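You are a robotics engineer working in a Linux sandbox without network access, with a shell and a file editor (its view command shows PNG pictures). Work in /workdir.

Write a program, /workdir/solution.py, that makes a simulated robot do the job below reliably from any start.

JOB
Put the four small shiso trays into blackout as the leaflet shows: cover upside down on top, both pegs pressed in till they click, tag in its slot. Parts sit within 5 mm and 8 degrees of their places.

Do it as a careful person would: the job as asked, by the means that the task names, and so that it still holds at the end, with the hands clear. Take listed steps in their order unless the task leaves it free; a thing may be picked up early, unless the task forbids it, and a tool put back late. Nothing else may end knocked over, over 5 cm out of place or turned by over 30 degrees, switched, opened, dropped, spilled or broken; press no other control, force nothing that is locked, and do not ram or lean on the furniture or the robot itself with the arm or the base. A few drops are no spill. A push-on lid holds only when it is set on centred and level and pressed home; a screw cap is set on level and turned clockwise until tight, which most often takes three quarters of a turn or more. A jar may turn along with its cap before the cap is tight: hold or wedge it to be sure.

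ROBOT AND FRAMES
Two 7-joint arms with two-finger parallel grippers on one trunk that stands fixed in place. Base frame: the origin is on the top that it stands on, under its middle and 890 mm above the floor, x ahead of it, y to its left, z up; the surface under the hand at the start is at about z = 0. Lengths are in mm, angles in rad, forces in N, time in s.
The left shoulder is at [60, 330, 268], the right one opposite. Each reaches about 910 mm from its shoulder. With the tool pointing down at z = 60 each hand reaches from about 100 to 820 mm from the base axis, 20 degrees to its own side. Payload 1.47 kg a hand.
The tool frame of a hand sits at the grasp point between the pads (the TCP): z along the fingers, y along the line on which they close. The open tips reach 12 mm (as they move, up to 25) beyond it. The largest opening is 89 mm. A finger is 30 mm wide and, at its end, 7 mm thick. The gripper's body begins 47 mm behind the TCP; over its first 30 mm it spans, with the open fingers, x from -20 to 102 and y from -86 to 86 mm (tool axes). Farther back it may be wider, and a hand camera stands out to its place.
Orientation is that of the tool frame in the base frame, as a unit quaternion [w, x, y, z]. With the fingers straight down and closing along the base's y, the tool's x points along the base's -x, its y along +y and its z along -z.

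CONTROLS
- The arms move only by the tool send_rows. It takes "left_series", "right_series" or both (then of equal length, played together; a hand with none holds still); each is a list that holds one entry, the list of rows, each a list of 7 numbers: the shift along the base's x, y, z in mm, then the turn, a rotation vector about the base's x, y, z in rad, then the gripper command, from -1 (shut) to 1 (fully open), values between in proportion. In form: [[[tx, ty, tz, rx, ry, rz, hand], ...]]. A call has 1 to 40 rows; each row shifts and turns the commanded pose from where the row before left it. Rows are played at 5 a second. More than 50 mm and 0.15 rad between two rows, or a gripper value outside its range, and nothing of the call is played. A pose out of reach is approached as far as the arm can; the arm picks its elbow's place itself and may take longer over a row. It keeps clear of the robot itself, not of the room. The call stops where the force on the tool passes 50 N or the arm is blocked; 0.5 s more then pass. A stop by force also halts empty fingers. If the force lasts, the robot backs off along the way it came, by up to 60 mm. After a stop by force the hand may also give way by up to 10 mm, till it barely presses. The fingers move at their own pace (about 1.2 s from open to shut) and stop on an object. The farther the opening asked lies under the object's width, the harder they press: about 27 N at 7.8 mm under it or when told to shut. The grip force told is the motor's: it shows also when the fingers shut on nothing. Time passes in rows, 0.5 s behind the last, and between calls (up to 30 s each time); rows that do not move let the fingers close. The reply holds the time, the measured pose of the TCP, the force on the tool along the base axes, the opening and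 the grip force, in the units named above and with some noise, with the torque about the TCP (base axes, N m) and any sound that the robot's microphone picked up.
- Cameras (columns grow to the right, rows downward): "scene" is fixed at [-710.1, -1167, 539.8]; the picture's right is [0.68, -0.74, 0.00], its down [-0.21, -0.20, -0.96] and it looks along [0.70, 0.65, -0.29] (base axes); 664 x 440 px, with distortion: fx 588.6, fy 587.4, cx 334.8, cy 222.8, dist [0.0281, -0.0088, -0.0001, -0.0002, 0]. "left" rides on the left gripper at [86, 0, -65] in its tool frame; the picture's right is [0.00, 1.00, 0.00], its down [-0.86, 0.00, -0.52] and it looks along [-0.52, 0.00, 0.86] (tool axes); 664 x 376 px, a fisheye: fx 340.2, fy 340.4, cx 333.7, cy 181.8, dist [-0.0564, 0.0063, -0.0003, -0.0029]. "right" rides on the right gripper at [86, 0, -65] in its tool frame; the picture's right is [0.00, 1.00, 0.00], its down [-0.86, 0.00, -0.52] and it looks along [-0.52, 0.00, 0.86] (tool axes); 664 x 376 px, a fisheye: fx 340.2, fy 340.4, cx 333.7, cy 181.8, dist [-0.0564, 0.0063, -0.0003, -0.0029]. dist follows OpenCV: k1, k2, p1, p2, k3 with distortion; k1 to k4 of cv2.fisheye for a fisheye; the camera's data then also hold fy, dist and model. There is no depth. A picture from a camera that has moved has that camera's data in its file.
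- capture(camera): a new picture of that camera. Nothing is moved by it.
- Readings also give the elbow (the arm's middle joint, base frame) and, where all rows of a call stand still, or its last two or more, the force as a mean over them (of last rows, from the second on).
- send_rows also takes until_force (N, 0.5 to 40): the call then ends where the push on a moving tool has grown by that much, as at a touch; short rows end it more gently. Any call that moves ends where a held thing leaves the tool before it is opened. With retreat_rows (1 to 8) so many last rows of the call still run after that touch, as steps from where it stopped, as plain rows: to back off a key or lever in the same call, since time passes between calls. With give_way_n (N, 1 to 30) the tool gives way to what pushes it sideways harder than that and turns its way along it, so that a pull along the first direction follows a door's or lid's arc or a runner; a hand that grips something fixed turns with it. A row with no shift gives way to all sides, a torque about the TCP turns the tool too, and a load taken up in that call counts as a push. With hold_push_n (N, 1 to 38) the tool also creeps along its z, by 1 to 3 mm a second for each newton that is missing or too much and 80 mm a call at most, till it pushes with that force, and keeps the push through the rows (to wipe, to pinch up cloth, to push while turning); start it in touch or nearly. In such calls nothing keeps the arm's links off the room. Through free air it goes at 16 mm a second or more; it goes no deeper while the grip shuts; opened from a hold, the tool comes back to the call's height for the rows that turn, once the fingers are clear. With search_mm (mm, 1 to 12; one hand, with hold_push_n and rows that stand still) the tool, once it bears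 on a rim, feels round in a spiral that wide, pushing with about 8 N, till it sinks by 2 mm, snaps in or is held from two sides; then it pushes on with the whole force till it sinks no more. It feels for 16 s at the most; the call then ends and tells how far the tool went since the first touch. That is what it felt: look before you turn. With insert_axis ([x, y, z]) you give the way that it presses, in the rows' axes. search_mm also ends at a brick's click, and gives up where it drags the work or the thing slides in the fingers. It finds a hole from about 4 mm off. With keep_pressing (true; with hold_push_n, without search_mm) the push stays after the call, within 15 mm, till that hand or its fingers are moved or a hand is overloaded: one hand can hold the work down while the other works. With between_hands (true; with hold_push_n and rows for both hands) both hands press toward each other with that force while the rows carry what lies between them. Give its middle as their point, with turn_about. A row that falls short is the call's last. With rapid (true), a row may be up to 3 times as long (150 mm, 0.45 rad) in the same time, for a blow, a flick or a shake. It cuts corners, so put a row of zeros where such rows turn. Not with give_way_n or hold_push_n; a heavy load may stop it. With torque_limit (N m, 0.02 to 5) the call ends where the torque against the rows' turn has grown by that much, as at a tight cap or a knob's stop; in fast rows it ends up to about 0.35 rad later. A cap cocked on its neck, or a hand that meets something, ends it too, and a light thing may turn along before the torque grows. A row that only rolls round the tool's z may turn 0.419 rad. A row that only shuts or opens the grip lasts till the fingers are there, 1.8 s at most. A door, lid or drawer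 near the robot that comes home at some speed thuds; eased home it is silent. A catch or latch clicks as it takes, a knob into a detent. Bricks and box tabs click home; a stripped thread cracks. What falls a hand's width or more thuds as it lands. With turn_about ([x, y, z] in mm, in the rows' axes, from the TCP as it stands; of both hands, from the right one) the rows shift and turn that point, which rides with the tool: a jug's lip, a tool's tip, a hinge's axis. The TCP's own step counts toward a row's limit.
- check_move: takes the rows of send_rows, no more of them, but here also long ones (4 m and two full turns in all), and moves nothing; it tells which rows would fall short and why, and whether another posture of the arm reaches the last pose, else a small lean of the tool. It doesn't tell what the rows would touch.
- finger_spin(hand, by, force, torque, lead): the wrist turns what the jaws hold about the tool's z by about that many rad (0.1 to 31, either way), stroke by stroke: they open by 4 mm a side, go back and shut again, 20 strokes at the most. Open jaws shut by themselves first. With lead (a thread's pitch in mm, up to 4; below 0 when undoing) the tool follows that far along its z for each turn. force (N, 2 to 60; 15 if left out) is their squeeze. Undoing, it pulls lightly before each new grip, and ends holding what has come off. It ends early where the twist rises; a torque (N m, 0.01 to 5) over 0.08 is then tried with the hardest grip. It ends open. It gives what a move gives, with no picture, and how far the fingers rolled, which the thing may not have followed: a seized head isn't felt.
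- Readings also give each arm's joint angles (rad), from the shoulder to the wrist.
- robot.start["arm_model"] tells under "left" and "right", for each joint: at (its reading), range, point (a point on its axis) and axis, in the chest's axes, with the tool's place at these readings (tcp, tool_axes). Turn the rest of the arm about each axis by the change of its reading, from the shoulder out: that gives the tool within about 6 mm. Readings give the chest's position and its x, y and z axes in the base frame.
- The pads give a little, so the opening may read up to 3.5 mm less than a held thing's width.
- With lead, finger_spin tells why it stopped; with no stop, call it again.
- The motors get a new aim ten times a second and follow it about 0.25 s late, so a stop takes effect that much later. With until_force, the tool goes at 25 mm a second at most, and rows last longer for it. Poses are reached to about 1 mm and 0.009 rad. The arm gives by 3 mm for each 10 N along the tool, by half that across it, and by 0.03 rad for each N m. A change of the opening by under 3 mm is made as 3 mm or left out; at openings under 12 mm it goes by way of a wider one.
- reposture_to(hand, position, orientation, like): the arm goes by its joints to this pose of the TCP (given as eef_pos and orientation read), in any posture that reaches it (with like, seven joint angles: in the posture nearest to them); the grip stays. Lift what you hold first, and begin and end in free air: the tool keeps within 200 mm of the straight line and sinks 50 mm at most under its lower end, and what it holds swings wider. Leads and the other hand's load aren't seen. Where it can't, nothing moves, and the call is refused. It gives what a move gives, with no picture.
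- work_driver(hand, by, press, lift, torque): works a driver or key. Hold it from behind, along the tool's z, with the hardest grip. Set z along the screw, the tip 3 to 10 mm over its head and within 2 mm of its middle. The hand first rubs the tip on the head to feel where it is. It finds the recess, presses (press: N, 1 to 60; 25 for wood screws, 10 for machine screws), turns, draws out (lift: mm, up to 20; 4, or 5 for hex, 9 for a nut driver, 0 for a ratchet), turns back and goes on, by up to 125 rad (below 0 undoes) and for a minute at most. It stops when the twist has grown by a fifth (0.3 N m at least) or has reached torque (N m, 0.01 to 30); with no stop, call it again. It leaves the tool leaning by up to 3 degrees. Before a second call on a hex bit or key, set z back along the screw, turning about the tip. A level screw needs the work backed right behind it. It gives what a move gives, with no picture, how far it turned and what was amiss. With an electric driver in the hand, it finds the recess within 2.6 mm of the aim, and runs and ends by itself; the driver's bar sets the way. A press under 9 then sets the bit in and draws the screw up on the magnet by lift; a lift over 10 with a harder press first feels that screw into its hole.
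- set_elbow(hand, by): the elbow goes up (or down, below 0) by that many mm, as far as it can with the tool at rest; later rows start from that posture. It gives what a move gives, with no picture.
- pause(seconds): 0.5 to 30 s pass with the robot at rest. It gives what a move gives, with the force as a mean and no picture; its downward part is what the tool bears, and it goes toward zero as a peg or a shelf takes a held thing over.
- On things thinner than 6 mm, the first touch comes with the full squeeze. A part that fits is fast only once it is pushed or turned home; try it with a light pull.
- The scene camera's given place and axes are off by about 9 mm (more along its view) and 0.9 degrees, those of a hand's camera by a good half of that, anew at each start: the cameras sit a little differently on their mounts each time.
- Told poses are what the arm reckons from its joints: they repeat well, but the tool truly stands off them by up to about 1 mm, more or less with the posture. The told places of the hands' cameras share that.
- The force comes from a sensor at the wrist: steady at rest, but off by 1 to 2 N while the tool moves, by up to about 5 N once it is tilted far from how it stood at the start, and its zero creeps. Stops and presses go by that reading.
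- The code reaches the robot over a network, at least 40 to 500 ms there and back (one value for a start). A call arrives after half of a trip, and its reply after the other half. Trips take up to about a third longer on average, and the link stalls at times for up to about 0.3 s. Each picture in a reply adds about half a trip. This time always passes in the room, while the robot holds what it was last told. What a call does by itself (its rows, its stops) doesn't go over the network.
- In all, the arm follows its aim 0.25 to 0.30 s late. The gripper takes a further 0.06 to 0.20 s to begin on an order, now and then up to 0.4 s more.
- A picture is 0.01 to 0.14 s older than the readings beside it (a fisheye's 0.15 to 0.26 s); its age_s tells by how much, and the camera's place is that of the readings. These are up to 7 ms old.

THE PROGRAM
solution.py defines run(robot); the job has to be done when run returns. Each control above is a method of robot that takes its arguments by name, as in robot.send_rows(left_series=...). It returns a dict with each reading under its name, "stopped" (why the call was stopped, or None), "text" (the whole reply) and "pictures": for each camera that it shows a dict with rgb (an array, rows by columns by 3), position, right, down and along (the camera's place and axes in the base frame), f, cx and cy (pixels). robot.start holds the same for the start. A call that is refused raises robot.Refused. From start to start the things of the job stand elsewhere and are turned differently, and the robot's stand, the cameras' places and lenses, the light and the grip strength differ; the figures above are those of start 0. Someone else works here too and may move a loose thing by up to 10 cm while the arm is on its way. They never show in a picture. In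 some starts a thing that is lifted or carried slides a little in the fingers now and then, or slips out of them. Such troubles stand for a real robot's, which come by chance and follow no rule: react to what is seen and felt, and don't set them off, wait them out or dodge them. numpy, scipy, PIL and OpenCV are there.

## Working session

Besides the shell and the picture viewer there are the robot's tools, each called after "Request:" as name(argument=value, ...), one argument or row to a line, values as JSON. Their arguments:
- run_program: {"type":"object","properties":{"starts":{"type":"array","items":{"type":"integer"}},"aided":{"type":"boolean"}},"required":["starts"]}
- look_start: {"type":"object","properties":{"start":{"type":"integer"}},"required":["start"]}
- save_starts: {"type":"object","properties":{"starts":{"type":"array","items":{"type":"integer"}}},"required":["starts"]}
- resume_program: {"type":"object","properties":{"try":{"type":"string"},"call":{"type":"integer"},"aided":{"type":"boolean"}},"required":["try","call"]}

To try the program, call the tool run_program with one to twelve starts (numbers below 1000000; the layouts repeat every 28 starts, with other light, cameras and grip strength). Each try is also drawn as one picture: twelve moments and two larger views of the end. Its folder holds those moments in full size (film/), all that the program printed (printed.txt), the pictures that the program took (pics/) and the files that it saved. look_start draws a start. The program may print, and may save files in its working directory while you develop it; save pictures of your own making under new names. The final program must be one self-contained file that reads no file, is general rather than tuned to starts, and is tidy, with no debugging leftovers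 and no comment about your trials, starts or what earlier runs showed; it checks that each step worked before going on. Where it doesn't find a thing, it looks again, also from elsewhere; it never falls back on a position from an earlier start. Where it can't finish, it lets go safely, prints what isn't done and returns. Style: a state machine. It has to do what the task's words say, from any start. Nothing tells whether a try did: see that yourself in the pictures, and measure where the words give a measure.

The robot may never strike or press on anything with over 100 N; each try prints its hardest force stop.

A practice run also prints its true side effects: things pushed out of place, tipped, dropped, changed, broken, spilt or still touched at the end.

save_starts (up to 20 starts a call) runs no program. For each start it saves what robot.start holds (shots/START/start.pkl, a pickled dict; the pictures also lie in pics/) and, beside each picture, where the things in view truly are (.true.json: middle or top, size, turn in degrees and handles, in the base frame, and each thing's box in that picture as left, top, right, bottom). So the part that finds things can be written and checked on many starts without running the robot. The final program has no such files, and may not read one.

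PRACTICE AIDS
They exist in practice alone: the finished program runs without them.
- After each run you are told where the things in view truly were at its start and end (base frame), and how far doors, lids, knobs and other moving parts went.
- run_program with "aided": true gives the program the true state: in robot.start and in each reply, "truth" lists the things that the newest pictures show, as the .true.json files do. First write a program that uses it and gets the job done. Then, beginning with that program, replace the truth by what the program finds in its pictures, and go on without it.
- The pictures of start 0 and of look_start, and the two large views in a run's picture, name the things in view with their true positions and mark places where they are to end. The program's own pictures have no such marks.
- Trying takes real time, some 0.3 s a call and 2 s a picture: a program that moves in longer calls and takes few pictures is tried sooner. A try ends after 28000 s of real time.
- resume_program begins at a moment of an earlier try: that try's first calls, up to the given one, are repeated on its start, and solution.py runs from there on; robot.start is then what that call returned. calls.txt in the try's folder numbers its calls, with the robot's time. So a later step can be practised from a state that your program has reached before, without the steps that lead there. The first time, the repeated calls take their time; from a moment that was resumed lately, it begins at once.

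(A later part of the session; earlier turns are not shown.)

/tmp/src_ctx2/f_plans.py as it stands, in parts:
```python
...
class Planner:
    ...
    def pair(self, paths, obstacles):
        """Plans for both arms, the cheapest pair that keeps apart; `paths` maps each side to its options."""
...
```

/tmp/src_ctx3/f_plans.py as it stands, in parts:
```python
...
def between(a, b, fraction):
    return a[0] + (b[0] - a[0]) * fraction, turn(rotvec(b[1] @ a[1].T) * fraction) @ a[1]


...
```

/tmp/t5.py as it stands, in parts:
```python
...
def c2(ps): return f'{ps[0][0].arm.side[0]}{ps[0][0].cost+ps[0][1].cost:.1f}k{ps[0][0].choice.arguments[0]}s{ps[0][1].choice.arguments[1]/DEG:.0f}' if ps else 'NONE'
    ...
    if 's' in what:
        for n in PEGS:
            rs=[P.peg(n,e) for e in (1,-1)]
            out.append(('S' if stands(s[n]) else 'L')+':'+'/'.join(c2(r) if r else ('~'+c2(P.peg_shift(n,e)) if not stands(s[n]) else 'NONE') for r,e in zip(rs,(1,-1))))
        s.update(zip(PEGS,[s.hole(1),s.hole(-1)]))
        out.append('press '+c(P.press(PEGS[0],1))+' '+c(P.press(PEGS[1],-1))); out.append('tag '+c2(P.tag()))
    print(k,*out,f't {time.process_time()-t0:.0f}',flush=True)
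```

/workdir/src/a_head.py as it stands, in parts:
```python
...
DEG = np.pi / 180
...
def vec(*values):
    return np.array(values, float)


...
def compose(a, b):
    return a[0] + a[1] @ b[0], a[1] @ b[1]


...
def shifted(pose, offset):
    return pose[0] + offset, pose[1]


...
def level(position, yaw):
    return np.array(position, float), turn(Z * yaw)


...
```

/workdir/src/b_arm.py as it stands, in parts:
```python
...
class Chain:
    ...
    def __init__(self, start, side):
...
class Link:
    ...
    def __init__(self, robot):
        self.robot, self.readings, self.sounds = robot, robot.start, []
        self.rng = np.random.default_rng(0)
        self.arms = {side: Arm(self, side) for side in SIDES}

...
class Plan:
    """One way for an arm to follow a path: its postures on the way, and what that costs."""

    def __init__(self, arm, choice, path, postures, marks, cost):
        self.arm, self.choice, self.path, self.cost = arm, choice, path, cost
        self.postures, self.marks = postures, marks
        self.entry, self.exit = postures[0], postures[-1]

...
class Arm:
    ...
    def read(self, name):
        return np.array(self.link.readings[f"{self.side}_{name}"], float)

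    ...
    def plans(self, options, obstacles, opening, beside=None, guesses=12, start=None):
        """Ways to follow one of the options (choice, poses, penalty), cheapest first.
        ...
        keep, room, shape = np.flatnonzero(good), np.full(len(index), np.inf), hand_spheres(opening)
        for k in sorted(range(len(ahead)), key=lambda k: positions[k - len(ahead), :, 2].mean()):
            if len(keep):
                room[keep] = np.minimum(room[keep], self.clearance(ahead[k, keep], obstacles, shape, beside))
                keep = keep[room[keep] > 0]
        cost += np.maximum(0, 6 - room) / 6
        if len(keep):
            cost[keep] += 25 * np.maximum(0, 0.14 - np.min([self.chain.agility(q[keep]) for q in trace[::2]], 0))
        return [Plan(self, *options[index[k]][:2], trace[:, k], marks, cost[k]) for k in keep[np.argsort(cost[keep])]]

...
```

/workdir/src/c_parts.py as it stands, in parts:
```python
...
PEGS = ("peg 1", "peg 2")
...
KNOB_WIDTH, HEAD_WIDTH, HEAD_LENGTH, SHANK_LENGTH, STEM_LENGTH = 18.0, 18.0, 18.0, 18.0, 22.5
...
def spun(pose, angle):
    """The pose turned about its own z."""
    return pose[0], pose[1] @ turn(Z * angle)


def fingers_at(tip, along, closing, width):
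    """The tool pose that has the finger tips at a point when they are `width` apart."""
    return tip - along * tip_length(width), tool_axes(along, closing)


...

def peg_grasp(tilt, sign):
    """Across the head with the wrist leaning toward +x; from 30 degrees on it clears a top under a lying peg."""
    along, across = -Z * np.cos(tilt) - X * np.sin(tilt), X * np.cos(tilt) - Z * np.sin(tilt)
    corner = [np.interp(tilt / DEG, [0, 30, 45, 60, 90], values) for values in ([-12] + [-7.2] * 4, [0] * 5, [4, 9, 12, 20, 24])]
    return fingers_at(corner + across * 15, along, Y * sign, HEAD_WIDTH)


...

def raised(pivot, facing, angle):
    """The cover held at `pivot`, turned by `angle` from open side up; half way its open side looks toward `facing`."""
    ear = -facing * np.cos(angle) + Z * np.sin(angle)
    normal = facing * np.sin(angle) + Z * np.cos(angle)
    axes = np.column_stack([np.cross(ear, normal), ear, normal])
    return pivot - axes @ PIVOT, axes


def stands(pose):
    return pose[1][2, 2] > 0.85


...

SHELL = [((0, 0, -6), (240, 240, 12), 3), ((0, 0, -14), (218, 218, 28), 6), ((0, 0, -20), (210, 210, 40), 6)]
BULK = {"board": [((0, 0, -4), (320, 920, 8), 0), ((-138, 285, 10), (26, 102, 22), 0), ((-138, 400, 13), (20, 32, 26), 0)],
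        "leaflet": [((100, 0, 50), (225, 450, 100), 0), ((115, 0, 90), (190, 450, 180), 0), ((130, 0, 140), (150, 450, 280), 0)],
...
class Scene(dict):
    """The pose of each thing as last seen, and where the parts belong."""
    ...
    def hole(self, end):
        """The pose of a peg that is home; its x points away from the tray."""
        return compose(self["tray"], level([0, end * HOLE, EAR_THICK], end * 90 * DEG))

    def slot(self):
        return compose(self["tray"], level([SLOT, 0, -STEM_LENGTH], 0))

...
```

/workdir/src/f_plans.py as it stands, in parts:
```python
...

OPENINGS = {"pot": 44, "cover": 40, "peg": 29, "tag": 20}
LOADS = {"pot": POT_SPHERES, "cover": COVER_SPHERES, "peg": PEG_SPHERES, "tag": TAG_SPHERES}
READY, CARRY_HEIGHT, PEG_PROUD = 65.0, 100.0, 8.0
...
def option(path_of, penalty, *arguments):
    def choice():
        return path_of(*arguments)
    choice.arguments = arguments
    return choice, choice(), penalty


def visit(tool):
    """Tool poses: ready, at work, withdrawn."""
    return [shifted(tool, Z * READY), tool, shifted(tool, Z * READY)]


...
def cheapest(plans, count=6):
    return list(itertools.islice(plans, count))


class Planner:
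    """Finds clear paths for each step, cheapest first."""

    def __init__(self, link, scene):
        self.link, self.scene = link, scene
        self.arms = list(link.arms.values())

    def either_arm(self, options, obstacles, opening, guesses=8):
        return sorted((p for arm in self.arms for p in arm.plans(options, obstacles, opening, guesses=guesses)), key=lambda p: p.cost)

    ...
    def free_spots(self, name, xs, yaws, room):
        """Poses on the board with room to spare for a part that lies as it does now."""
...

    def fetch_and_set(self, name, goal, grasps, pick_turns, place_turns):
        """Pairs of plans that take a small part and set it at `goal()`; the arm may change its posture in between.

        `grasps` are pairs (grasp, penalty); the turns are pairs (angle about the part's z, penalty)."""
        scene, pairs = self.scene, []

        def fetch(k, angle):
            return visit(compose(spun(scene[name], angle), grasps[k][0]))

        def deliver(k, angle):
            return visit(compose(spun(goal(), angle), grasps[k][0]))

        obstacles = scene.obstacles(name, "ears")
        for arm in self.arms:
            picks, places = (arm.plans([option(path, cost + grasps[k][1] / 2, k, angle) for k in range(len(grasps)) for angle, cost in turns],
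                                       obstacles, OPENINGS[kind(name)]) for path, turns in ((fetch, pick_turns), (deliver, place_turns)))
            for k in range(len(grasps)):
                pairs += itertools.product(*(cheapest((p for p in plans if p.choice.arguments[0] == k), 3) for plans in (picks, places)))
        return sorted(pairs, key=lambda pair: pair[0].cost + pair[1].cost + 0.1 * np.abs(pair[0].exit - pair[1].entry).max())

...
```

```bash
cd /workdir; python3 - <<'E'
s=open('src/c_parts.py').read()
a=s.index('def peg_grasp'); b=s.index('def raised')
s=s[:a]+'''def corner_grasp(corner, tilt, closing, width):
    """Fingers that lean by `tilt` toward +x, with the lower corner of their ends at a point."""
    along, across = -Z * np.cos(tilt) - X * np.sin(tilt), X * np.cos(tilt) - Z * np.sin(tilt)
    return fingers_at(corner - across * 15, along, closing, width)


def standing_peg_grasp(tilt, sign):
    return corner_grasp(vec(np.interp(tilt / DEG, [0, 45], [15, 5]), 0, 2.5), tilt, Y * sign, HEAD_WIDTH)


def lying_peg_grasp(tilt, sign):
    """Across the head of a peg whose x points up, with the fingers clear of the top under it."""
    return corner_grasp(vec(30 * np.cos(tilt) - 7.2, 0, np.interp(tilt / DEG, [32, 45], [10.5, 13]) - 30 * np.sin(tilt)), tilt, Y * sign, HEAD_WIDTH)


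def peg_outline(angle):
    """How far a lying peg reaches either way along a level line at `angle` to its cross direction."""
    reach = np.array([(y, z) for y in (-9, 9) for z in (0, HEAD_LENGTH)] + [(0, -SHANK_LENGTH)]) @ vec(np.cos(angle), np.sin(angle))
    return reach.min(), reach.max()


def peg_pinch(angle, offset, sign):
    """Upright fingers that close on a lying peg along such a line, set off sideways from the middle of its head."""
    closing, side = Y * np.cos(angle) + Z * np.sin(angle), Z * np.cos(angle) - Y * np.sin(angle)
    return fingers_at(closing * np.mean(peg_outline(angle)) + side * (9 * side[2] + offset) - X * 7.0, -X, closing * sign, HEAD_WIDTH)


def peg_press(tilt, sign):
    """Shut fingers on the head's top."""
    return corner_grasp(vec(0 if tilt else 15, 0, HEAD_LENGTH), tilt, Y * sign, 0)


def tag_grasp(tilt, sign):
    """On the upper half of the plate, which stands clear of the cover's skirt."""
    corner = vec(np.interp(tilt / DEG, [0, 20, 62], [15, 10, -5]), 0, 37.5)
    return compose(level([0, 0, 0], 90 * DEG), corner_grasp(corner, tilt, Y * sign, 3))


'''+s[b:]
s=s.replace("((0, 0, -14), (218, 218, 28), 6), ((0, 0, -20), (210, 210, 40), 6)]","((0, 0, -14), (215, 215, 28), 6), ((0, 0, -20), (209, 209, 40), 6)]")
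s=s.replace("((-138, 285, 10), (26, 102, 22), 0)","((-138, 285, 10), (24, 100, 22), 0)")
s=s.replace('''    def slot(self):''','''    def rack(self, end):
        """The pose of a peg in one of the two holes of the board's peg rack."""
        return compose(self["board"], level([-138, 285 + 30 * end, 21], 0))

    def slot(self):''')
open('src/c_parts.py','w').write(s)

s=open('src/b_arm.py').read()
s=s.replace('''    def __init__(self, arm, choice, path, postures, marks, cost):
        self.arm, self.choice, self.path, self.cost = arm, choice, path, cost''','''    def __init__(self, arm, choice, path, opening, postures, marks, cost):
        self.arm, self.choice, self.path, self.opening, self.cost = arm, choice, path, opening, cost''')
s=s.replace("Plan(self, *options[index[k]][:2], trace[:, k]","Plan(self, *options[index[k]][:2], opening, trace[:, k]")
open('src/b_arm.py','w').write(s)

s=open('src/f_plans.py').read()
s=s.replace('"peg": 29, "tag": 20}','"peg": 26, "tag": 14}')
a=s.index('    def fetch_and_set')
s=s[:a]+'''    def fetch_and_set(self, name, goal, grasps, pick_turns, place_turns, opening):
        """Pairs of plans that take a small part and set it at `goal()`; the arm may change its posture in between.

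        `grasps` are pairs (grasp, penalty); the turns are pairs (angle about the part's z, penalty)."""
        def fetch(k, angle):
            return visit(compose(spun(self.scene[name], angle), grasps[k][0]))

        def deliver(k, angle):
            return visit(compose(spun(goal(), angle), grasps[k][0]))

        obstacles, pairs = self.scene.obstacles(name, "ears"), []
        for arm in self.arms:
            options = [option(fetch, cost + grasps[k][1], k, angle) for k in range(len(grasps)) for angle, cost in pick_turns]
            picks = arm.plans(options, obstacles, opening)
            for k in {p.choice.arguments[0] for p in picks}:
                places = arm.plans([option(deliver, cost, k, angle) for angle, cost in place_turns], obstacles, opening)
                pairs += itertools.product(cheapest((p for p in picks if p.choice.arguments[0] == k), 3), cheapest(places, 3))
        return sorted(pairs, key=cost_of)

    def peg(self, name, goal):
        """Ways to stand a peg in the hole where it would have the pose `goal()`."""
        if stands(self.scene[name]):
            grasps = [(standing_peg_grasp(tilt * DEG, sign), tilt / 30) for tilt in (0, 22, 45) for sign in (1, -1)]
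            pick_turns = [(angle * DEG, 0) for angle in range(0, 360, 30)]
        else:
            grasps, pick_turns = [(lying_peg_grasp(tilt * DEG, sign), 0) for tilt in (32, 45) for sign in (1, -1)], [(0, 0)]
        place_turns = [(angle * DEG, abs(angle) / 80) for angle in range(-120, 121, 20)]
        return self.fetch_and_set(name, lambda: shifted(goal(), Z * PEG_PROUD), grasps, pick_turns, place_turns, OPENINGS["peg"])

    def peg_shift(self, name, goal):
        """Ways to move a lying peg to a place from which it can be stood at `goal()`."""
        spots = self.free_spots(name, (-50, 30), np.arange(0, 360, 90) * DEG, 70)
        for spot in sorted(spots, key=lambda spot: np.linalg.norm(spot[0] - goal()[0]))[:40]:
            onward = Planner(self.link, Scene(self.scene, **{name: spot})).peg(name, goal)
            if not onward or onward[0][0].cost > 1.0:
                continue
            pairs = []
            for angle in vec(0, 90, 20, -20, 75, 105, 40, -40) * DEG:
                grasps = [(peg_pinch(angle, offset, sign), abs(offset) / 25 + abs(np.sin(2 * angle)))
                          for offset in (0, -6, 6, -11, 11) for sign in (1, -1)]
                pairs += self.fetch_and_set(name, lambda spot=spot: spot, grasps, [(0, 0)], [(0, 0)], np.ptp(peg_outline(angle)) + 8)
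                if pairs and min(map(cost_of, pairs)) < 3.2:
                    break
            return sorted(pairs, key=cost_of)
        return []

    def press(self, name, end):
        """Ways to press on the head of a peg that stands in its hole."""
        def path(azimuth, tilt, sign):
            return visit(compose(spun(self.scene.hole(end), azimuth), peg_press(tilt, sign)))

        options = [option(path, tilt / 15, azimuth * DEG, tilt * DEG, sign)
                   for azimuth in range(-120, 121, 30) for tilt in (0, 20, 40) for sign in (1, -1)]
        return cheapest(self.either_arm(options, self.scene.obstacles(name), 0))

    def tag(self):
        grasps = [(tag_grasp(tilt * DEG, sign), tilt / 40) for tilt in (0, 20, 35, 50) for sign in (1, -1)]
        turns = [(0, 0), (np.pi, 0)]
        return self.fetch_and_set("tag", self.scene.slot, grasps, turns, turns, OPENINGS["tag"])
'''
s=s.replace('''class Planner:''','''def cost_of(pair):
    return pair[0].cost + pair[1].cost + 0.1 * np.abs(pair[0].exit - pair[1].entry).max()


class Planner:''')
open('src/f_plans.py','w').write(s)
s=open('/tmp/t5.py').read()
a=s.index("        for n in PEGS:"); b=s.index("        s.update(zip(PEGS")
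s=s[:a]+'''        for n in PEGS:
            o=[]
            for e in (1,-1):
                o.append(c2(P.peg(n,lambda:s.hole(e))))
            if not stands(s[n]):
                free=[e for e in (1,-1) if all(np.linalg.norm(s[m][0]-s.rack(e)[0])>10 for m in PEGS)][0]
                o.append('rack '+c2(P.peg(n,lambda:s.rack(free)))); r=P.peg_shift(n,lambda:s.rack(free)); o.append('shift '+c2(r)+(f' o{r[0][0].opening:.0f}' if r else ''))
                Q=Planner(link,Scene(s,**{n:s.rack(free)})); o.append('then '+'/'.join(c2(Q.peg(n,lambda:s.hole(e))) for e in (1,-1)))
            out.append('\\n    '+('S' if stands(s[n]) else 'L')+':'+' '.join(o))
'''+s[b:]
s=s.replace("out.append('press '","out.append('\\n    press '")
open('/tmp/t5.py','w').write(s)
E
export OMP_NUM_THREADS=1; (timeout 570 python3 /tmp/t5.py s $(seq 0 13) > /tmp/o1.txt 2>&1 & timeout 570 python3 /tmp/t5.py s $(seq 14 27) > /tmp/o2.txt 2>&1; wait); cat /tmp/o1.txt /tmp/o2.txt
```

```text
0 
    L:NONE NONE rack NONE shift NONE then r1.4k0s0/r1.0k1s0 
    L:r2.4k1s0 r1.7k3s0 rack l1.8k1s0 shift NONE then r1.4k0s0/r1.1k1s0 
    press r0.6 r0.3 tag r2.0k1s0 t 22
1 
    L:NONE NONE rack NONE shift NONE then r1.4k0s0/r1.2k1s0 
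    L:NONE NONE rack NONE shift NONE then r1.3k0s0/r1.1k1s0 
    press r0.5 r0.3 tag r2.0k2s180 t 22
2 
    S:r1.3k0s0 r1.2k1s0 
    L:NONE NONE rack NONE shift NONE then r1.4k0s0/r1.0k1s0 
    press r0.5 r0.3 tag r1.9k2s180 t 14
3 
    S:r1.3k0s0 r1.0k1s0 
    S:r1.3k0s0 r1.1k1s0 
    press r0.6 l0.3 tag r2.0k2s180 t 8
4 
    S:r2.2k0s-20 r1.7k0s0 
    L:NONE NONE rack NONE shift NONE then r1.9k0s-20/r1.4k1s0 
    press r0.3 l0.3 tag r2.5k4s0 t 11
5 
    S:r1.2k1s0 r1.8k0s0 
    L:NONE NONE rack NONE shift NONE then l1.1k0s0/r1.8k0s0 
    press l0.3 r1.0 tag r1.3k0s180 t 14
6 
    S:l1.9k0s0 l1.8k0s0 
    L:l2.3k3s-20 NONE rack l2.7k3s0 shift NONE then l2.1k1s0/r2.0k1s40 
    press l0.3 r0.2 tag r2.4k4s0 t 12
7 
    S:l3.4k3s40 l3.1k2s0 
    L:NONE NONE rack NONE shift NONE then l3.6k5s80/l3.5k5s60 
    press r0.3 l0.3 tag l1.9k2s180 t 8
8 
    L:NONE NONE rack NONE shift NONE then r1.4k0s0/r1.1k1s0 
    L:NONE NONE rack NONE shift NONE then r1.4k0s0/r1.0k1s0 
    press r0.6 l0.3 tag l2.1k0s180 t 21
9 
    S:r1.5k0s0 r1.3k1s0 
    L:NONE NONE rack NONE shift NONE then r1.3k0s0/r1.0k1s0 
    press r0.5 r0.3 tag r2.1k3s180 t 13
10 
    L:NONE NONE rack NONE shift NONE then r1.3k0s0/r1.4k1s0 
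    L:NONE NONE rack NONE shift NONE then r1.3k0s0/r1.0k1s0 
    press r0.5 l0.3 tag l2.2k0s180 t 24
11 
    S:r1.4k0s0 r1.2k1s0 
    S:r1.3k0s0 r1.1k1s0 
    press r0.5 r0.3 tag r2.0k2s180 t 8
12 
    S:l2.1k0s0 r1.3k0s0 
    L:NONE NONE rack NONE shift NONE then l2.0k3s-20/r1.2k1s0 
    press l0.3 r0.3 tag r1.7k2s180 t 12
13 
    S:r1.6k0s-20 r2.0k1s0 
    L:NONE NONE rack NONE shift NONE then r1.6k0s0/l2.2k0s-20 
    press r0.2 r1.3 tag r2.0k1s0 t 12
14 
    S:r1.2k0s0 r1.1k1s0 
    L:NONE NONE rack NONE shift NONE then r1.3k0s0/r1.3k1s0 
    press r0.4 r0.3 tag r1.8k2s180 t 14
15 
    S:r1.6k0s0 r1.2k1s0 
    L:NONE NONE rack NONE shift NONE then r1.4k0s0/r1.0k1s0 
    press r0.6 r0.3 tag r2.1k3s180 t 13
16 
    S:r1.2k1s0 r1.6k0s0 
    S:r1.2k1s0 r1.6k0s0 
    press r0.3 r0.7 tag r1.2k1s0 t 7
17 
    L:NONE NONE rack NONE shift NONE then l2.2k0s0/l4.2k5s80 
    L:NONE NONE rack l3.3k3s0 shift NONE then l2.2k0s0/l4.2k5s80 
    press l0.3 l3.7 tag l1.8k1s180 t 13
18 
    S:l1.9k0s0 r1.2k1s0 
    L:NONE NONE rack NONE shift NONE then l1.9k3s-20/r1.0k0s0 
    press l0.4 r0.3 tag r2.1k4s180 t 14
19 
    L:NONE NONE rack NONE shift NONE then l1.6k3s0/l1.7k2s0 
    S:l2.2k3s0 l2.4k2s0 
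    press l0.3 l0.6 tag l2.0k1s180 t 7
20 
    S:r1.1k0s0 r1.2k1s0 
    L:r2.6k3s20 l2.1k3s0 rack l2.4k3s0 shift NONE then r1.1k0s0/r1.0k1s0 
    press r0.3 l0.3 tag r2.6k5s180 t 13
21 
    L:NONE NONE rack NONE shift NONE then r1.6k0s0/r1.0k1s0 
    L:r2.4k3s20 l3.5k3s0 rack r3.1k3s0 shift NONE then r1.5k0s0/r1.0k1s0 
    press r0.7 r0.3 tag l2.0k1s0 t 21
22 
    L:NONE NONE rack NONE shift NONE then r1.4k0s0/r1.0k1s0 
    L:r2.1k1s0 r2.1k1s0 rack r2.2k1s0 shift NONE then r1.3k0s0/r1.0k1s0 
    press r0.5 l0.3 tag r2.0k3s180 t 23
23 
    L:NONE NONE rack NONE shift NONE then r1.2k0s0/r1.1k1s0 
    L:NONE NONE rack NONE shift NONE then r1.2k0s0/r1.1k1s0 
    press r0.3 r0.3 tag r3.5k4s180 t 16
24 
    L:NONE NONE rack NONE shift NONE then r1.3k0s0/r1.1k1s0 
    L:r1.4k2s0 r1.8k2s0 rack r2.7k2s0 shift NONE then r1.3k0s0/r1.2k1s0 
    press r0.5 l0.3 tag r2.0k2s180 t 24
25 
    S:l1.6k3s0 l2.0k2s0 
    S:l2.1k3s0 l2.3k3s0 
    press r0.3 l0.5 tag l2.4k0s0 t 5
26 
    L:r2.5k3s0 NONE rack l2.4k3s0 shift NONE then l1.9k1s0/r1.1k0s0 
    L:NONE NONE rack NONE shift NONE then l2.0k1s0/r1.1k0s0 
    press l0.4 r0.3 tag r1.5k1s180 t 21
27 
    L:r1.6k3s0 r2.3k3s0 rack l2.5k3s0 shift NONE then r1.2k0s0/r1.0k1s0 
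    L:r3.5k3s0 l3.0k3s0 rack l3.3k3s0 shift NONE then r1.3k0s0/r1.0k1s0 
    press r0.5 r0.3 tag r1.9k2s180 t 20
```

```bash
cd /workdir && ls -la . src tools && cat src/a_head.py
```

```text
.:
total 104
drwxr-xr-x  9 agent agent  4096 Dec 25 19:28 .
drwxr-xr-x 22 root  root   4096 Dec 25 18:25 ..
-rw-r--r--  1 agent agent  5720 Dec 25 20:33 exp.py
-rw-r--r--  1 agent agent   472 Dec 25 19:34 exp2.py
drwxr-xr-x  2 agent agent  4096 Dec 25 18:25 pics
drwxr-xr-x 26 agent agent  4096 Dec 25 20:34 runs
drwxr-xr-x 30 agent agent  4096 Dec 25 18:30 shots
-rw-r--r--  1 agent agent 45418 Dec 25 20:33 solution.py
drwxr-xr-x  2 agent agent  4096 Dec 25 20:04 src
drwxr-xr-x  3 agent agent  4096 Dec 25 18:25 start0
drwxr-xr-x  2 agent agent  4096 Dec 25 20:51 tools
drwxr-xr-x  2 agent agent  4096 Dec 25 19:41 view

src:
total 60
drwxr-xr-x 2 agent agent  4096 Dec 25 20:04 .
drwxr-xr-x 9 agent agent  4096 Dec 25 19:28 ..
-rw-r--r-- 1 agent agent  3073 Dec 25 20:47 a_head.py
-rw-r--r-- 1 agent agent 18211 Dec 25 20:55 b_arm.py
-rw-r--r-- 1 agent agent  6799 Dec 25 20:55 c_parts.py
-rw-r--r-- 1 agent agent 17066 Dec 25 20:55 f_plans.py

tools:
total 80
drwxr-xr-x 2 agent agent 4096 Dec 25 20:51 .
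drwxr-xr-x 9 agent agent 4096 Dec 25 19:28 ..
-rw-r--r-- 1 agent agent 3089 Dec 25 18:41 ba.py
-rw-r--r-- 1 agent agent 1804 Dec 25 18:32 base.py
-rw-r--r-- 1 agent agent 4531 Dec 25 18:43 base2.py
-rw-r--r-- 1 agent agent 1013 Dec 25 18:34 cam.py
-rw-r--r-- 1 agent agent  778 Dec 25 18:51 cm.py
-rw-r--r-- 1 agent agent 2190 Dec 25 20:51 dev.py
-rw-r--r-- 1 agent agent 3365 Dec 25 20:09 exp_base.py
-rw-r--r-- 1 agent agent 4498 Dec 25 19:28 exp_job.py
-rw-r--r-- 1 agent agent  980 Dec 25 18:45 g.py
-rw-r--r-- 1 agent agent 1655 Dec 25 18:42 kin0.py
-rw-r--r-- 1 agent agent  705 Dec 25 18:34 leaf.py
-rw-r--r-- 1 agent agent 1122 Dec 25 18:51 m1.py
-rwxr-xr-x 1 agent agent  187 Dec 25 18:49 mk.sh
-rw-r--r-- 1 agent agent  637 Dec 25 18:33 mont.py
-rw-r--r-- 1 agent agent  657 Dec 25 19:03 off.py
-rw-r--r-- 1 agent agent  540 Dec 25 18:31 summ.py
"""Blackout set: four shiso trays into the watering tray, the cover upside down on top,
two pegs pressed home and the crop tag in its slot.

Lengths are in mm and angles in rad. A pose is a pair (position, rotation matrix) in the base frame.
"""
import itertools

import cv2
import numpy as np
from scipy.optimize import least_squares
from scipy.spatial.transform import Rotation

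DEG = np.pi / 180
X, Y, Z = np.eye(3)
DOWN = np.diag([-1.0, 1.0, -1.0])
SIDES = ("left", "right")


class Trouble(Exception):
    """A step did not work; the state machine decides how to go on."""


class Unreachable(Trouble):
    """No clear way was found for a move."""


class Slipped(Trouble):
    """A held thing left the fingers."""


# ---------------------------------------------------------------- geometry

def vec(*values):
    return np.array(values, float)


def unit(v):
    return v / np.linalg.norm(v, axis=-1, keepdims=True)


def turn(rotvec):
    return Rotation.from_rotvec(rotvec).as_matrix()


def rotvec(matrix):
    return Rotation.from_matrix(matrix).as_rotvec()


def heading(angle):
    return vec(np.cos(angle), np.sin(angle), 0)


def bearing(v):
    return np.arctan2(v[1], v[0])


def wrap(angle, period=2 * np.pi):
    return (angle + period / 2) % period - period / 2


def tool_axes(along, closing):
    """Tool orientation whose fingers point `along` and close along `closing`."""
    z = unit(along)
    y = unit(closing - z * (closing @ z))
    return np.column_stack([np.cross(y, z), y, z])


def pointing_down(yaw):
    return turn(Z * yaw) @ DOWN


def compose(a, b):
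    return a[0] + a[1] @ b[0], a[1] @ b[1]


def inverse(a):
    return -a[1].T @ a[0], a[1].T


def shifted(pose, offset):
    return pose[0] + offset, pose[1]


def backed(pose, distance):
    """A tool pose drawn back along the fingers."""
    return pose[0] - pose[1][:, 2] * distance, pose[1]


def at_height(pose, z):
    return vec(pose[0][0], pose[0][1], z), pose[1]


def level(position, yaw):
    return np.array(position, float), turn(Z * yaw)


def yaw_of(pose):
    return bearing(pose[1][:, 0])


def between(a, b, fraction):
    return a[0] + (b[0] - a[0]) * fraction, turn(rotvec(b[1] @ a[1].T) * fraction) @ a[1]


def pieces(a, b, step, angle):
    """How many even steps lead from one pose to the other."""
    return int(np.ceil(max(1, np.linalg.norm(b[0] - a[0]) / step, np.linalg.norm(rotvec(b[1] @ a[1].T)) / angle)))


class Box:
    """An obstacle: a box with rounded edges."""

    def __init__(self, centre, size, axes=np.eye(3), radius=0.0):
        self.centre, self.axes, self.radius = np.asarray(centre, float), axes, radius
        self.half = np.maximum(np.asarray(size, float) / 2 - radius, 0)

    def distance(self, points):
        d = np.abs((points - self.centre) @ self.axes) - self.half
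        return np.linalg.norm(np.maximum(d, 0), axis=-1) + np.minimum(d.max(-1), 0) - self.radius


def upright_box(xy, size, z0, z1, yaw=0.0, radius=0.0):
    return Box([xy[0], xy[1], (z0 + z1) / 2], [size[0], size[1], z1 - z0], turn(Z * yaw), radius)
```

```bash
cd /workdir && cat src/b_arm.py
```

```text
# ---------------------------------------------------------------- the robot

FULL_OPENING = 89.0
PARKED = vec(0.1, -0.75, -1.05, 1.95, -0.6, 1.85, -1.2)
CAMERA_PLACE, CAMERA_AIM = vec(86, 0, -65), vec(-np.sin(25 * DEG), 0, np.cos(25 * DEG))
NO_LOAD = np.zeros((0, 4))
ROBOT_STAND = [Box([0, 0, 40], [130, 130, 140], radius=30), Box([-45, 0, 70], [190, 80, 50]),
               Box([-100, 0, 440], [50, 50, 800], turn(Y * -14 * DEG), 25)]


def tip_length(opening):
    """How far the finger tips stand beyond the TCP."""
    return float(np.interp(opening, [0, 16, 30, 50, 70, 89], [24.6, 25.2, 25, 23, 19, 12.5]))


def hand_spheres(opening):
    """The gripper as rows of (x, y, z, radius) in the tool frame."""
    tip, gap = tip_length(opening), opening / 2
    knuckle = np.interp(opening, [0, 40, 89], [47, 62, 77]), np.interp(opening, [0, 40, 89], [-46, -50, -68])
    rows = []
    for s in (-1, 1):
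        rows += [(x, s * (gap + 3.5), tip - z, 3.5) for x in np.linspace(-12, 12, 5) for z in (3.5, 9)]
        rows += [(x, s * (gap + 6.5), tip - z, 6.5) for x in (-9, 0, 9) for z in (17, 27, 37)]
        rows += [(x, s * (gap + 12), tip - 48, 10) for x in (-7, 7)]
        rows += [(0, s * knuckle[0], knuckle[1], 11), (0, s * (knuckle[0] + gap + 14) / 2, (knuckle[1] + tip - 48) / 2, 10)]
        rows += [(0, s * 33, -68, 26), (0, s * 24, -100, 33), (0, s * 14, -130, 38)]
    rows += [(0, 0, -68, 26), (0, 0, -170, 42), (0, 42, -165, 15), (-42, 0, -92, 21), (-42, 0, -112, 21),
             (90, 0, -79, 23), (60, 0, -103, 13)]
    return np.array(rows, float)


class Chain:
    """Kinematics of one arm; postures come as arrays of shape (n, 7)."""

    def __init__(self, start, side):
        model = start["arm_model"][side]
        chest = np.array(start["chest position"], float)
        self.at = np.array(model["at"])
        self.low, self.high = np.array(model["range"]).T
        self.points = np.array(model["point"]) + chest
        self.axes = unit(np.array(model["axis"]))
        self.tcp = np.array(model["tcp"]) + chest
        self.tool = Rotation.from_matrix(np.array(model["tool_axes"]).T).as_matrix()
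        self.skew = np.array([np.cross(np.eye(3), a) for a in self.axes])
        self.skew2 = self.skew @ self.skew
        self.base = self.points[0]

    def forward(self, q):
        """TCP, tool axes, joint axes and joint points."""
        n = len(q)
        rot, shift = np.tile(np.eye(3), (n, 1, 1)), np.zeros((n, 3))
        axes, points = np.empty((n, 7, 3)), np.empty((n, 7, 3))
        sin, ver = np.sin(q - self.at), 1 - np.cos(q - self.at)
        for i in range(7):
            axes[:, i], points[:, i] = rot @ self.axes[i], rot @ self.points[i] + shift
            rot = rot @ (np.eye(3) + sin[:, i, None, None] * self.skew[i] + ver[:, i, None, None] * self.skew2[i])
            shift = points[:, i] - rot @ self.points[i]
        return rot @ self.tcp + shift, rot @ self.tool, axes, points

    def pose(self, q):
        tcp, tool, _, _ = self.forward(q[None])
        return tcp[0], tool[0]

    def step(self, q, position, rotation, damping):
        """The smallest joint step toward a pose, and the error left before it."""
        tcp, tool, axes, points = self.forward(q)
        spin = Rotation.from_matrix(rotation @ tool.transpose(0, 2, 1)).as_rotvec()
        error = np.hstack([(position - tcp) / 300, spin])
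        jt = np.concatenate([np.cross(axes, tcp[:, None] - points) / 300, axes], 2)
        dq = (jt @ np.linalg.solve(jt.transpose(0, 2, 1) @ jt + damping * np.eye(6), error[..., None]))[..., 0]
        return dq / np.maximum(1, np.abs(dq).max(1) / 0.5)[:, None], np.linalg.norm(error, axis=1)

    def agility(self, q):
        """How far postures are from a singular one."""
        tcp, _, axes, points = self.forward(q)
        return np.linalg.svd(np.concatenate([np.cross(axes, tcp[:, None] - points) / 300, axes], 2), compute_uv=False)[:, -1]

    def solve(self, position, rotation, rng):
        """Postures for n poses, each from a random guess, and which of them reach their pose."""
        q = rng.uniform(self.low * 0.85, self.high * 0.85, (len(position), 7))
        q[:, 1] *= 0.6
        q[:, 2] *= 0.5
        q[:, 3] = rng.uniform(1.0, 2.8, len(q))
        for _ in range(36):
            dq, error = self.step(q, position, rotation, 1e-3)
            q = np.clip(q + dq, self.low + 0.14, self.high - 0.12)
        return q, error < 2e-3

    def track(self, q, positions, rotations):
        """Follows paths of shape (steps, n, ...) as the controller does; gives the postures and which paths hold."""
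        trace, good = [q], np.ones(len(q), bool)
        for position, rotation in zip(positions, rotations):
            for _ in range(3):
                dq, error = self.step(q, position, rotation, 1e-5)
                q = q + dq
            good &= (error < 6e-3) & (np.abs(q - trace[-1]).max(1) < 0.6)
            trace.append(q)
        return np.array(trace), good

    def slack(self, q):
        return np.minimum(q - self.low, self.high - q).min(-1)

    def spheres(self, q, in_hand):
        """Centres (n, m, 3) and radii of the arm: 4 for the column, 4 upper arm, 5 forearm, 2 wrist, then `in_hand`."""
        tcp, tool, axes, p = self.forward(q)
        fore = unit(p[:, 4] - p[:, 3] - axes[:, 4] * ((p[:, 4] - p[:, 3]) * axes[:, 4]).sum(1, keepdims=True))
        crook = p[:, 3] + 60 * fore
        parts = [p[:, 0] - Z * h for h in (220, 150, 80, 0)]
        parts += [p[:, 1] + (p[:, 2] - p[:, 1]) * f for f in (0.25, 0.5, 0.75)] + [p[:, 3]]
        parts += [crook + (p[:, 4] - crook) * f for f in (0.2, 0.4, 0.6, 0.8, 1.0)]
        parts += [p[:, 6] - tool[:, :, 2] * h for h in (55, 100)]
        radii = [56, 52, 56, 72, 72, 62, 56, 72, 60, 48, 46, 54, 58, 48, 48]
        hand = tcp[:, None] + in_hand[:, :3] @ tool.transpose(0, 2, 1)
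        return np.concatenate([np.stack(parts, 1), hand], 1), np.r_[radii, in_hand[:, 3]]


def sphere_gap(a, radii_a, b, radii_b):
    """Least gap between two sets of spheres, for each posture."""
    square = (a * a).sum(-1)[..., :, None] + (b * b).sum(-1)[..., None, :] - 2 * a @ b.swapaxes(-1, -2)
    return (np.sqrt(np.maximum(square, 0)) - radii_a[:, None] - radii_b).min((-1, -2))


class Link:
    """The connection to the robot, with its newest readings."""

    def __init__(self, robot):
        self.robot, self.readings, self.sounds = robot, robot.start, []
        self.rng = np.random.default_rng(0)
        self.arms = {side: Arm(self, side) for side in SIDES}

    def call(self, name, **arguments):
        try:
            self.readings = getattr(self.robot, name)(**arguments)
        except self.robot.Refused as refusal:
            raise Unreachable(str(refusal)) from None
        self.sounds += [line for line in self.readings["text"].splitlines() if line.startswith("heard")]
        return self.readings

    def send(self, rows, force=None):
        """Plays the rows of one hand or both ({side: rows}); tells whether a push of `force` ended them."""
        settings = {"until_force": force} if force else {}
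        for first in range(0, len(next(iter(rows.values()))), 40):
            series = {f"{side}_series": [some[first:first + 40]] for side, some in rows.items()}
            stopped = self.call("send_rows", **series, **settings)["stopped"]
            if stopped and "left the tool" in stopped:
                raise Slipped(stopped)
            if stopped and not force:
                raise Trouble(stopped)
            if stopped:
                return True
        return False

    def rest(self, seconds=0.5):
        self.call("pause", seconds=seconds)


class Plan:
    """One way for an arm to follow a path: its postures on the way, and what that costs."""

    def __init__(self, arm, choice, path, opening, postures, marks, cost):
        self.arm, self.choice, self.path, self.opening, self.cost = arm, choice, path, opening, cost
        self.postures, self.marks = postures, marks
        self.entry, self.exit = postures[0], postures[-1]

    def carries(self, load, first, last, obstacles):
        """Whether a load (spheres in the tool frame) stays clear between two poses of the path."""
        postures = self.postures[self.marks[first]:self.marks[last] + 1]
        return self.arm.clearance(postures, obstacles, np.vstack([hand_spheres(20), load]), self.arm.other.parked()).min() > 0


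class Arm:
    """One arm: readings, collision-checked planning and moves."""

    def __init__(self, link, side):
        self.link, self.side = link, side
        self.chain = Chain(link.robot.start, side)
        self.asked = FULL_OPENING
        self.load = NO_LOAD

    def read(self, name):
        return np.array(self.link.readings[f"{self.side}_{name}"], float)

    @property
    def pose(self):
        return self.read("eef_pos"), Rotation.from_quat(np.roll(self.read("orientation"), -1)).as_matrix()

    @property
    def posture(self):
        return self.read("joint angles")

    @property
    def opening(self):
        return float(self.read("gripper_width"))

    @property
    def force(self):
        return self.read("wrist_force")

    @property
    def other(self):
        return self.link.arms[SIDES[1 - SIDES.index(self.side)]]

    def shape(self):
        return np.vstack([hand_spheres(self.opening), self.load])

    def body(self, posture=None, shape=None):
        """The larger spheres of the arm, as it stands or in another posture, with the housings of its shoulder."""
        posture, shape = self.posture if posture is None else posture, self.shape() if shape is None else shape
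        (centres,), radii = self.chain.spheres(posture[None], shape[shape[:, 3] > 9])
        across = self.chain.forward(posture[None])[2][0, 1]
        housings = [centres[k] + across * offset for k, offset in ((3, 68), (3, -68), (4, 58), (4, -58))]
        return np.vstack([centres, housings]), np.r_[radii[:3] + 10, radii[3:], [56] * 4]

    def parked(self):
        return self.body(PARKED, hand_spheres(FULL_OPENING))

    def clearance(self, q, obstacles, shape, beside):
        """Room to spare for each posture, with the other arm's spheres `beside`; links are asked more room than fingers."""
        centres, radii = self.chain.spheres(q, shape)
        moving, padded = centres[:, 4:], radii[4:] + np.clip(radii[4:] - 10, 0, 30) * 0.4
        room = (moving[..., 2] - padded).min(1) + 1.0
        for box in obstacles + ROBOT_STAND:
            room = np.minimum(room, (box.distance(moving) - padded).min(1))
        coarse = np.flatnonzero(radii > 9)
        ends = coarse[coarse >= 13]
        room = np.minimum(room, sphere_gap(centres[:, ends], radii[ends], centres[:, :8], radii[:8]) + 4)
        room = np.minimum(room, sphere_gap(centres[:, 10:13], radii[10:13], centres[:, :4], radii[:4]) + 10)
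        room = np.minimum(room, sphere_gap(centres[:, 15:], radii[15:], centres[:, :3], radii[:3]) - 32)
        hand = coarse[coarse >= 15]
        room = np.minimum(room, sphere_gap(centres[:, hand], radii[hand], centres[:, 8:12], radii[8:12]) + 4)
        return np.minimum(room, sphere_gap(centres[:, coarse], radii[coarse], *beside) - 15)

    def plans(self, options, obstacles, opening, beside=None, guesses=12, start=None):
        """Ways to follow one of the options (choice, poses, penalty), cheapest first.

        All options have as many poses. With `start`, they begin in that posture."""
        if not options:
            return []
        beside = self.other.parked() if beside is None else beside
        ways = [[np.array([o[1][k][j] for o in options]) for j in (0, 1)] for k in range(len(options[0][1]))]
        positions, rotations, marks = [ways[0][0]], [ways[0][1]], [0]
        for (p0, r0), (p1, r1) in zip(ways, ways[1:]):
            spin = rotvec(r1 @ r0.transpose(0, 2, 1))
            count = int(np.ceil(max(np.linalg.norm(p1 - p0, axis=1).max() / 45, np.linalg.norm(spin, axis=1).max() / 0.2, 1)))
            for f in np.arange(1, count + 1) / count:
                positions.append(p0 + (p1 - p0) * f)
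                rotations.append(turn(spin * f) @ r0)
            marks.append(marks[-1] + count)
        positions, rotations = np.array(positions), np.array(rotations)
        reach = np.linalg.norm(positions - 247 * rotations[..., 2] - self.chain.base, axis=-1)
        index = np.flatnonzero((reach.max(0) < 730) & (reach.min(0) > 170))
        if not len(index):
            return []
        if start is None:
            index = np.repeat(index, guesses)
            q, solved = self.chain.solve(positions[0, index], rotations[0, index], self.link.rng)
            index, q = index[solved], q[solved]
        else:
            q = np.tile(start, (len(index), 1))
        if not len(index):
            return []
        trace, good = self.chain.track(q, positions[1:, index], rotations[1:, index])
        ahead = trace if start is None else trace[1:]
        slack = self.chain.slack(ahead).min(0)
        good &= (slack > (0.07 if start is None else 0.02)) & (trace[..., 3].min(0) > 0.4)
        elbow = np.min([self.chain.forward(q)[3][:, 3, 2] for q in trace[::3]], 0)
        cost = (np.array([options[i][2] for i in index]) + 4 * np.maximum(0, 0.35 - slack) + np.maximum(0, 520 - elbow) / 150
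                + 0.12 * np.linalg.norm(trace[0] - self.posture, axis=1) + 0.15 * np.abs(trace[..., 4]).max(0)
                + 0.15 * np.abs(trace[..., 2]).max(0) + 2 * np.maximum(0, 0.9 - trace[..., 3].min(0))
                + 0.3 * np.abs(np.diff(trace, axis=0)).max((0, 2), initial=0))
        keep, room, shape = np.flatnonzero(good), np.full(len(index), np.inf), hand_spheres(opening)
        for k in sorted(range(len(ahead)), key=lambda k: positions[k - len(ahead), :, 2].mean()):
            if len(keep):
                room[keep] = np.minimum(room[keep], self.clearance(ahead[k, keep], obstacles, shape, beside))
                keep = keep[room[keep] > 0]
        cost += np.maximum(0, 6 - room) / 6
        if len(keep):
            cost[keep] += 25 * np.maximum(0, 0.14 - np.min([self.chain.agility(q[keep]) for q in trace[::2]], 0))
        return [Plan(self, *options[index[k]][:2], opening, trace[:, k], marks, cost[k]) for k in keep[np.argsort(cost[keep])]]

    def route(self, here, goal, obstacles, shape, beside):
        """Postures that lead by straight joint moves to the goal, clear of the obstacles, or None."""
        least = min(12.0, *(self.clearance(np.array([here, goal]), obstacles, shape, beside) - 3))

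        def free(a, b):
            steps = np.linspace(a, b, 3 + int(np.abs(b - a).max() / 0.05))[1:-1]
            return self.clearance(steps, obstacles, shape, beside).min() > least

        if free(here, goal):
            return [goal]
        rng = self.link.rng
        for spread in (0.3, 0.6, 1.0):
            vias = here + (goal - here) * rng.uniform(0.1, 0.9, (80, 1)) + rng.normal(0, spread, (80, 7))
            vias = np.clip(vias, self.chain.low + 0.15, self.chain.high - 0.15)
            vias = vias[(self.clearance(vias, obstacles, shape, beside) > 25) & (self.chain.forward(vias)[0][:, 2] < 700)]
            length = np.linalg.norm(vias - here, axis=1) + np.linalg.norm(vias - goal, axis=1)
            for via in vias[np.argsort(length)[:25]]:
                if free(here, via) and free(via, goal):
                    return [via, goal]
        return None

    def reposture(self, goal, obstacles, stride=1.6):
        """Goes to a posture by the joints, in pieces short enough to keep to the checked route."""
        if np.abs(goal - self.posture).max() < 0.02:
            return
        stations = self.route(self.posture, goal, obstacles, self.shape(), self.other.body())
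        if stations is None:
            raise Unreachable(f"no free route for the {self.side} arm")
        for station in stations:
            here = self.posture
            for q in np.linspace(here, station, 2 + int(np.abs(station - here).max() / stride))[1:]:
                position, rotation = self.chain.pose(q)
                orientation = np.roll(Rotation.from_matrix(rotation).as_quat(), 1)
                stopped = self.link.call("reposture_to", hand=self.side, position=position.tolist(),
                                         orientation=orientation.tolist(), like=q.tolist())["stopped"]
                if stopped:
                    raise (Slipped if "left the tool" in stopped else Trouble)(stopped)

    def row(self, a, b, count=1):
        """The row that, played `count` times, leads from one pose to the other."""
        return [*((b[0] - a[0]) / count).tolist(), *(rotvec(b[1] @ a[1].T) / count).tolist(), self.asked / FULL_OPENING * 2 - 1]

    def rows(self, poses, step, angle):
        rows = []
        for a, b in zip([self.pose, *poses], poses):
            count = pieces(a, b, step, angle)
            rows += [self.row(a, b, count)] * count
        return rows

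    def still(self, count):
        return [[0.0] * 6 + [self.asked / FULL_OPENING * 2 - 1]] * count

    def miss(self, pose):
        """How far the tool is off a pose, with 0.01 rad counted as a millimetre."""
        return max(np.linalg.norm(self.pose[0] - pose[0]), 100 * np.linalg.norm(rotvec(self.pose[1] @ pose[1].T)))

    def move(self, *poses, step=40.0, angle=0.14, within=4.0):
        """Follows the poses in straight lines, corrects the end once if need be, and checks that the tool arrived."""
        self.link.send({self.side: self.rows(poses, step, angle) + self.still(2)})
        if within < self.miss(poses[-1]) < 25:
            self.link.send({self.side: self.rows(poses[-1:], step, angle) + self.still(2)})
        if self.miss(poses[-1]) > 7:
            raise Unreachable(f"the {self.side} hand fell short of its aim")

    def feel(self, target, force, step=3.0):
        """Moves toward a pose till the push has grown by `force`; tells whether it touched."""
        return self.link.send({self.side: self.rows([target], step, 0.05) + self.still(1)}, force)

    def grip(self, opening):
        self.asked = float(np.clip(opening, 0, FULL_OPENING))
        self.link.send({self.side: self.still(3)})
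        return self.opening
```

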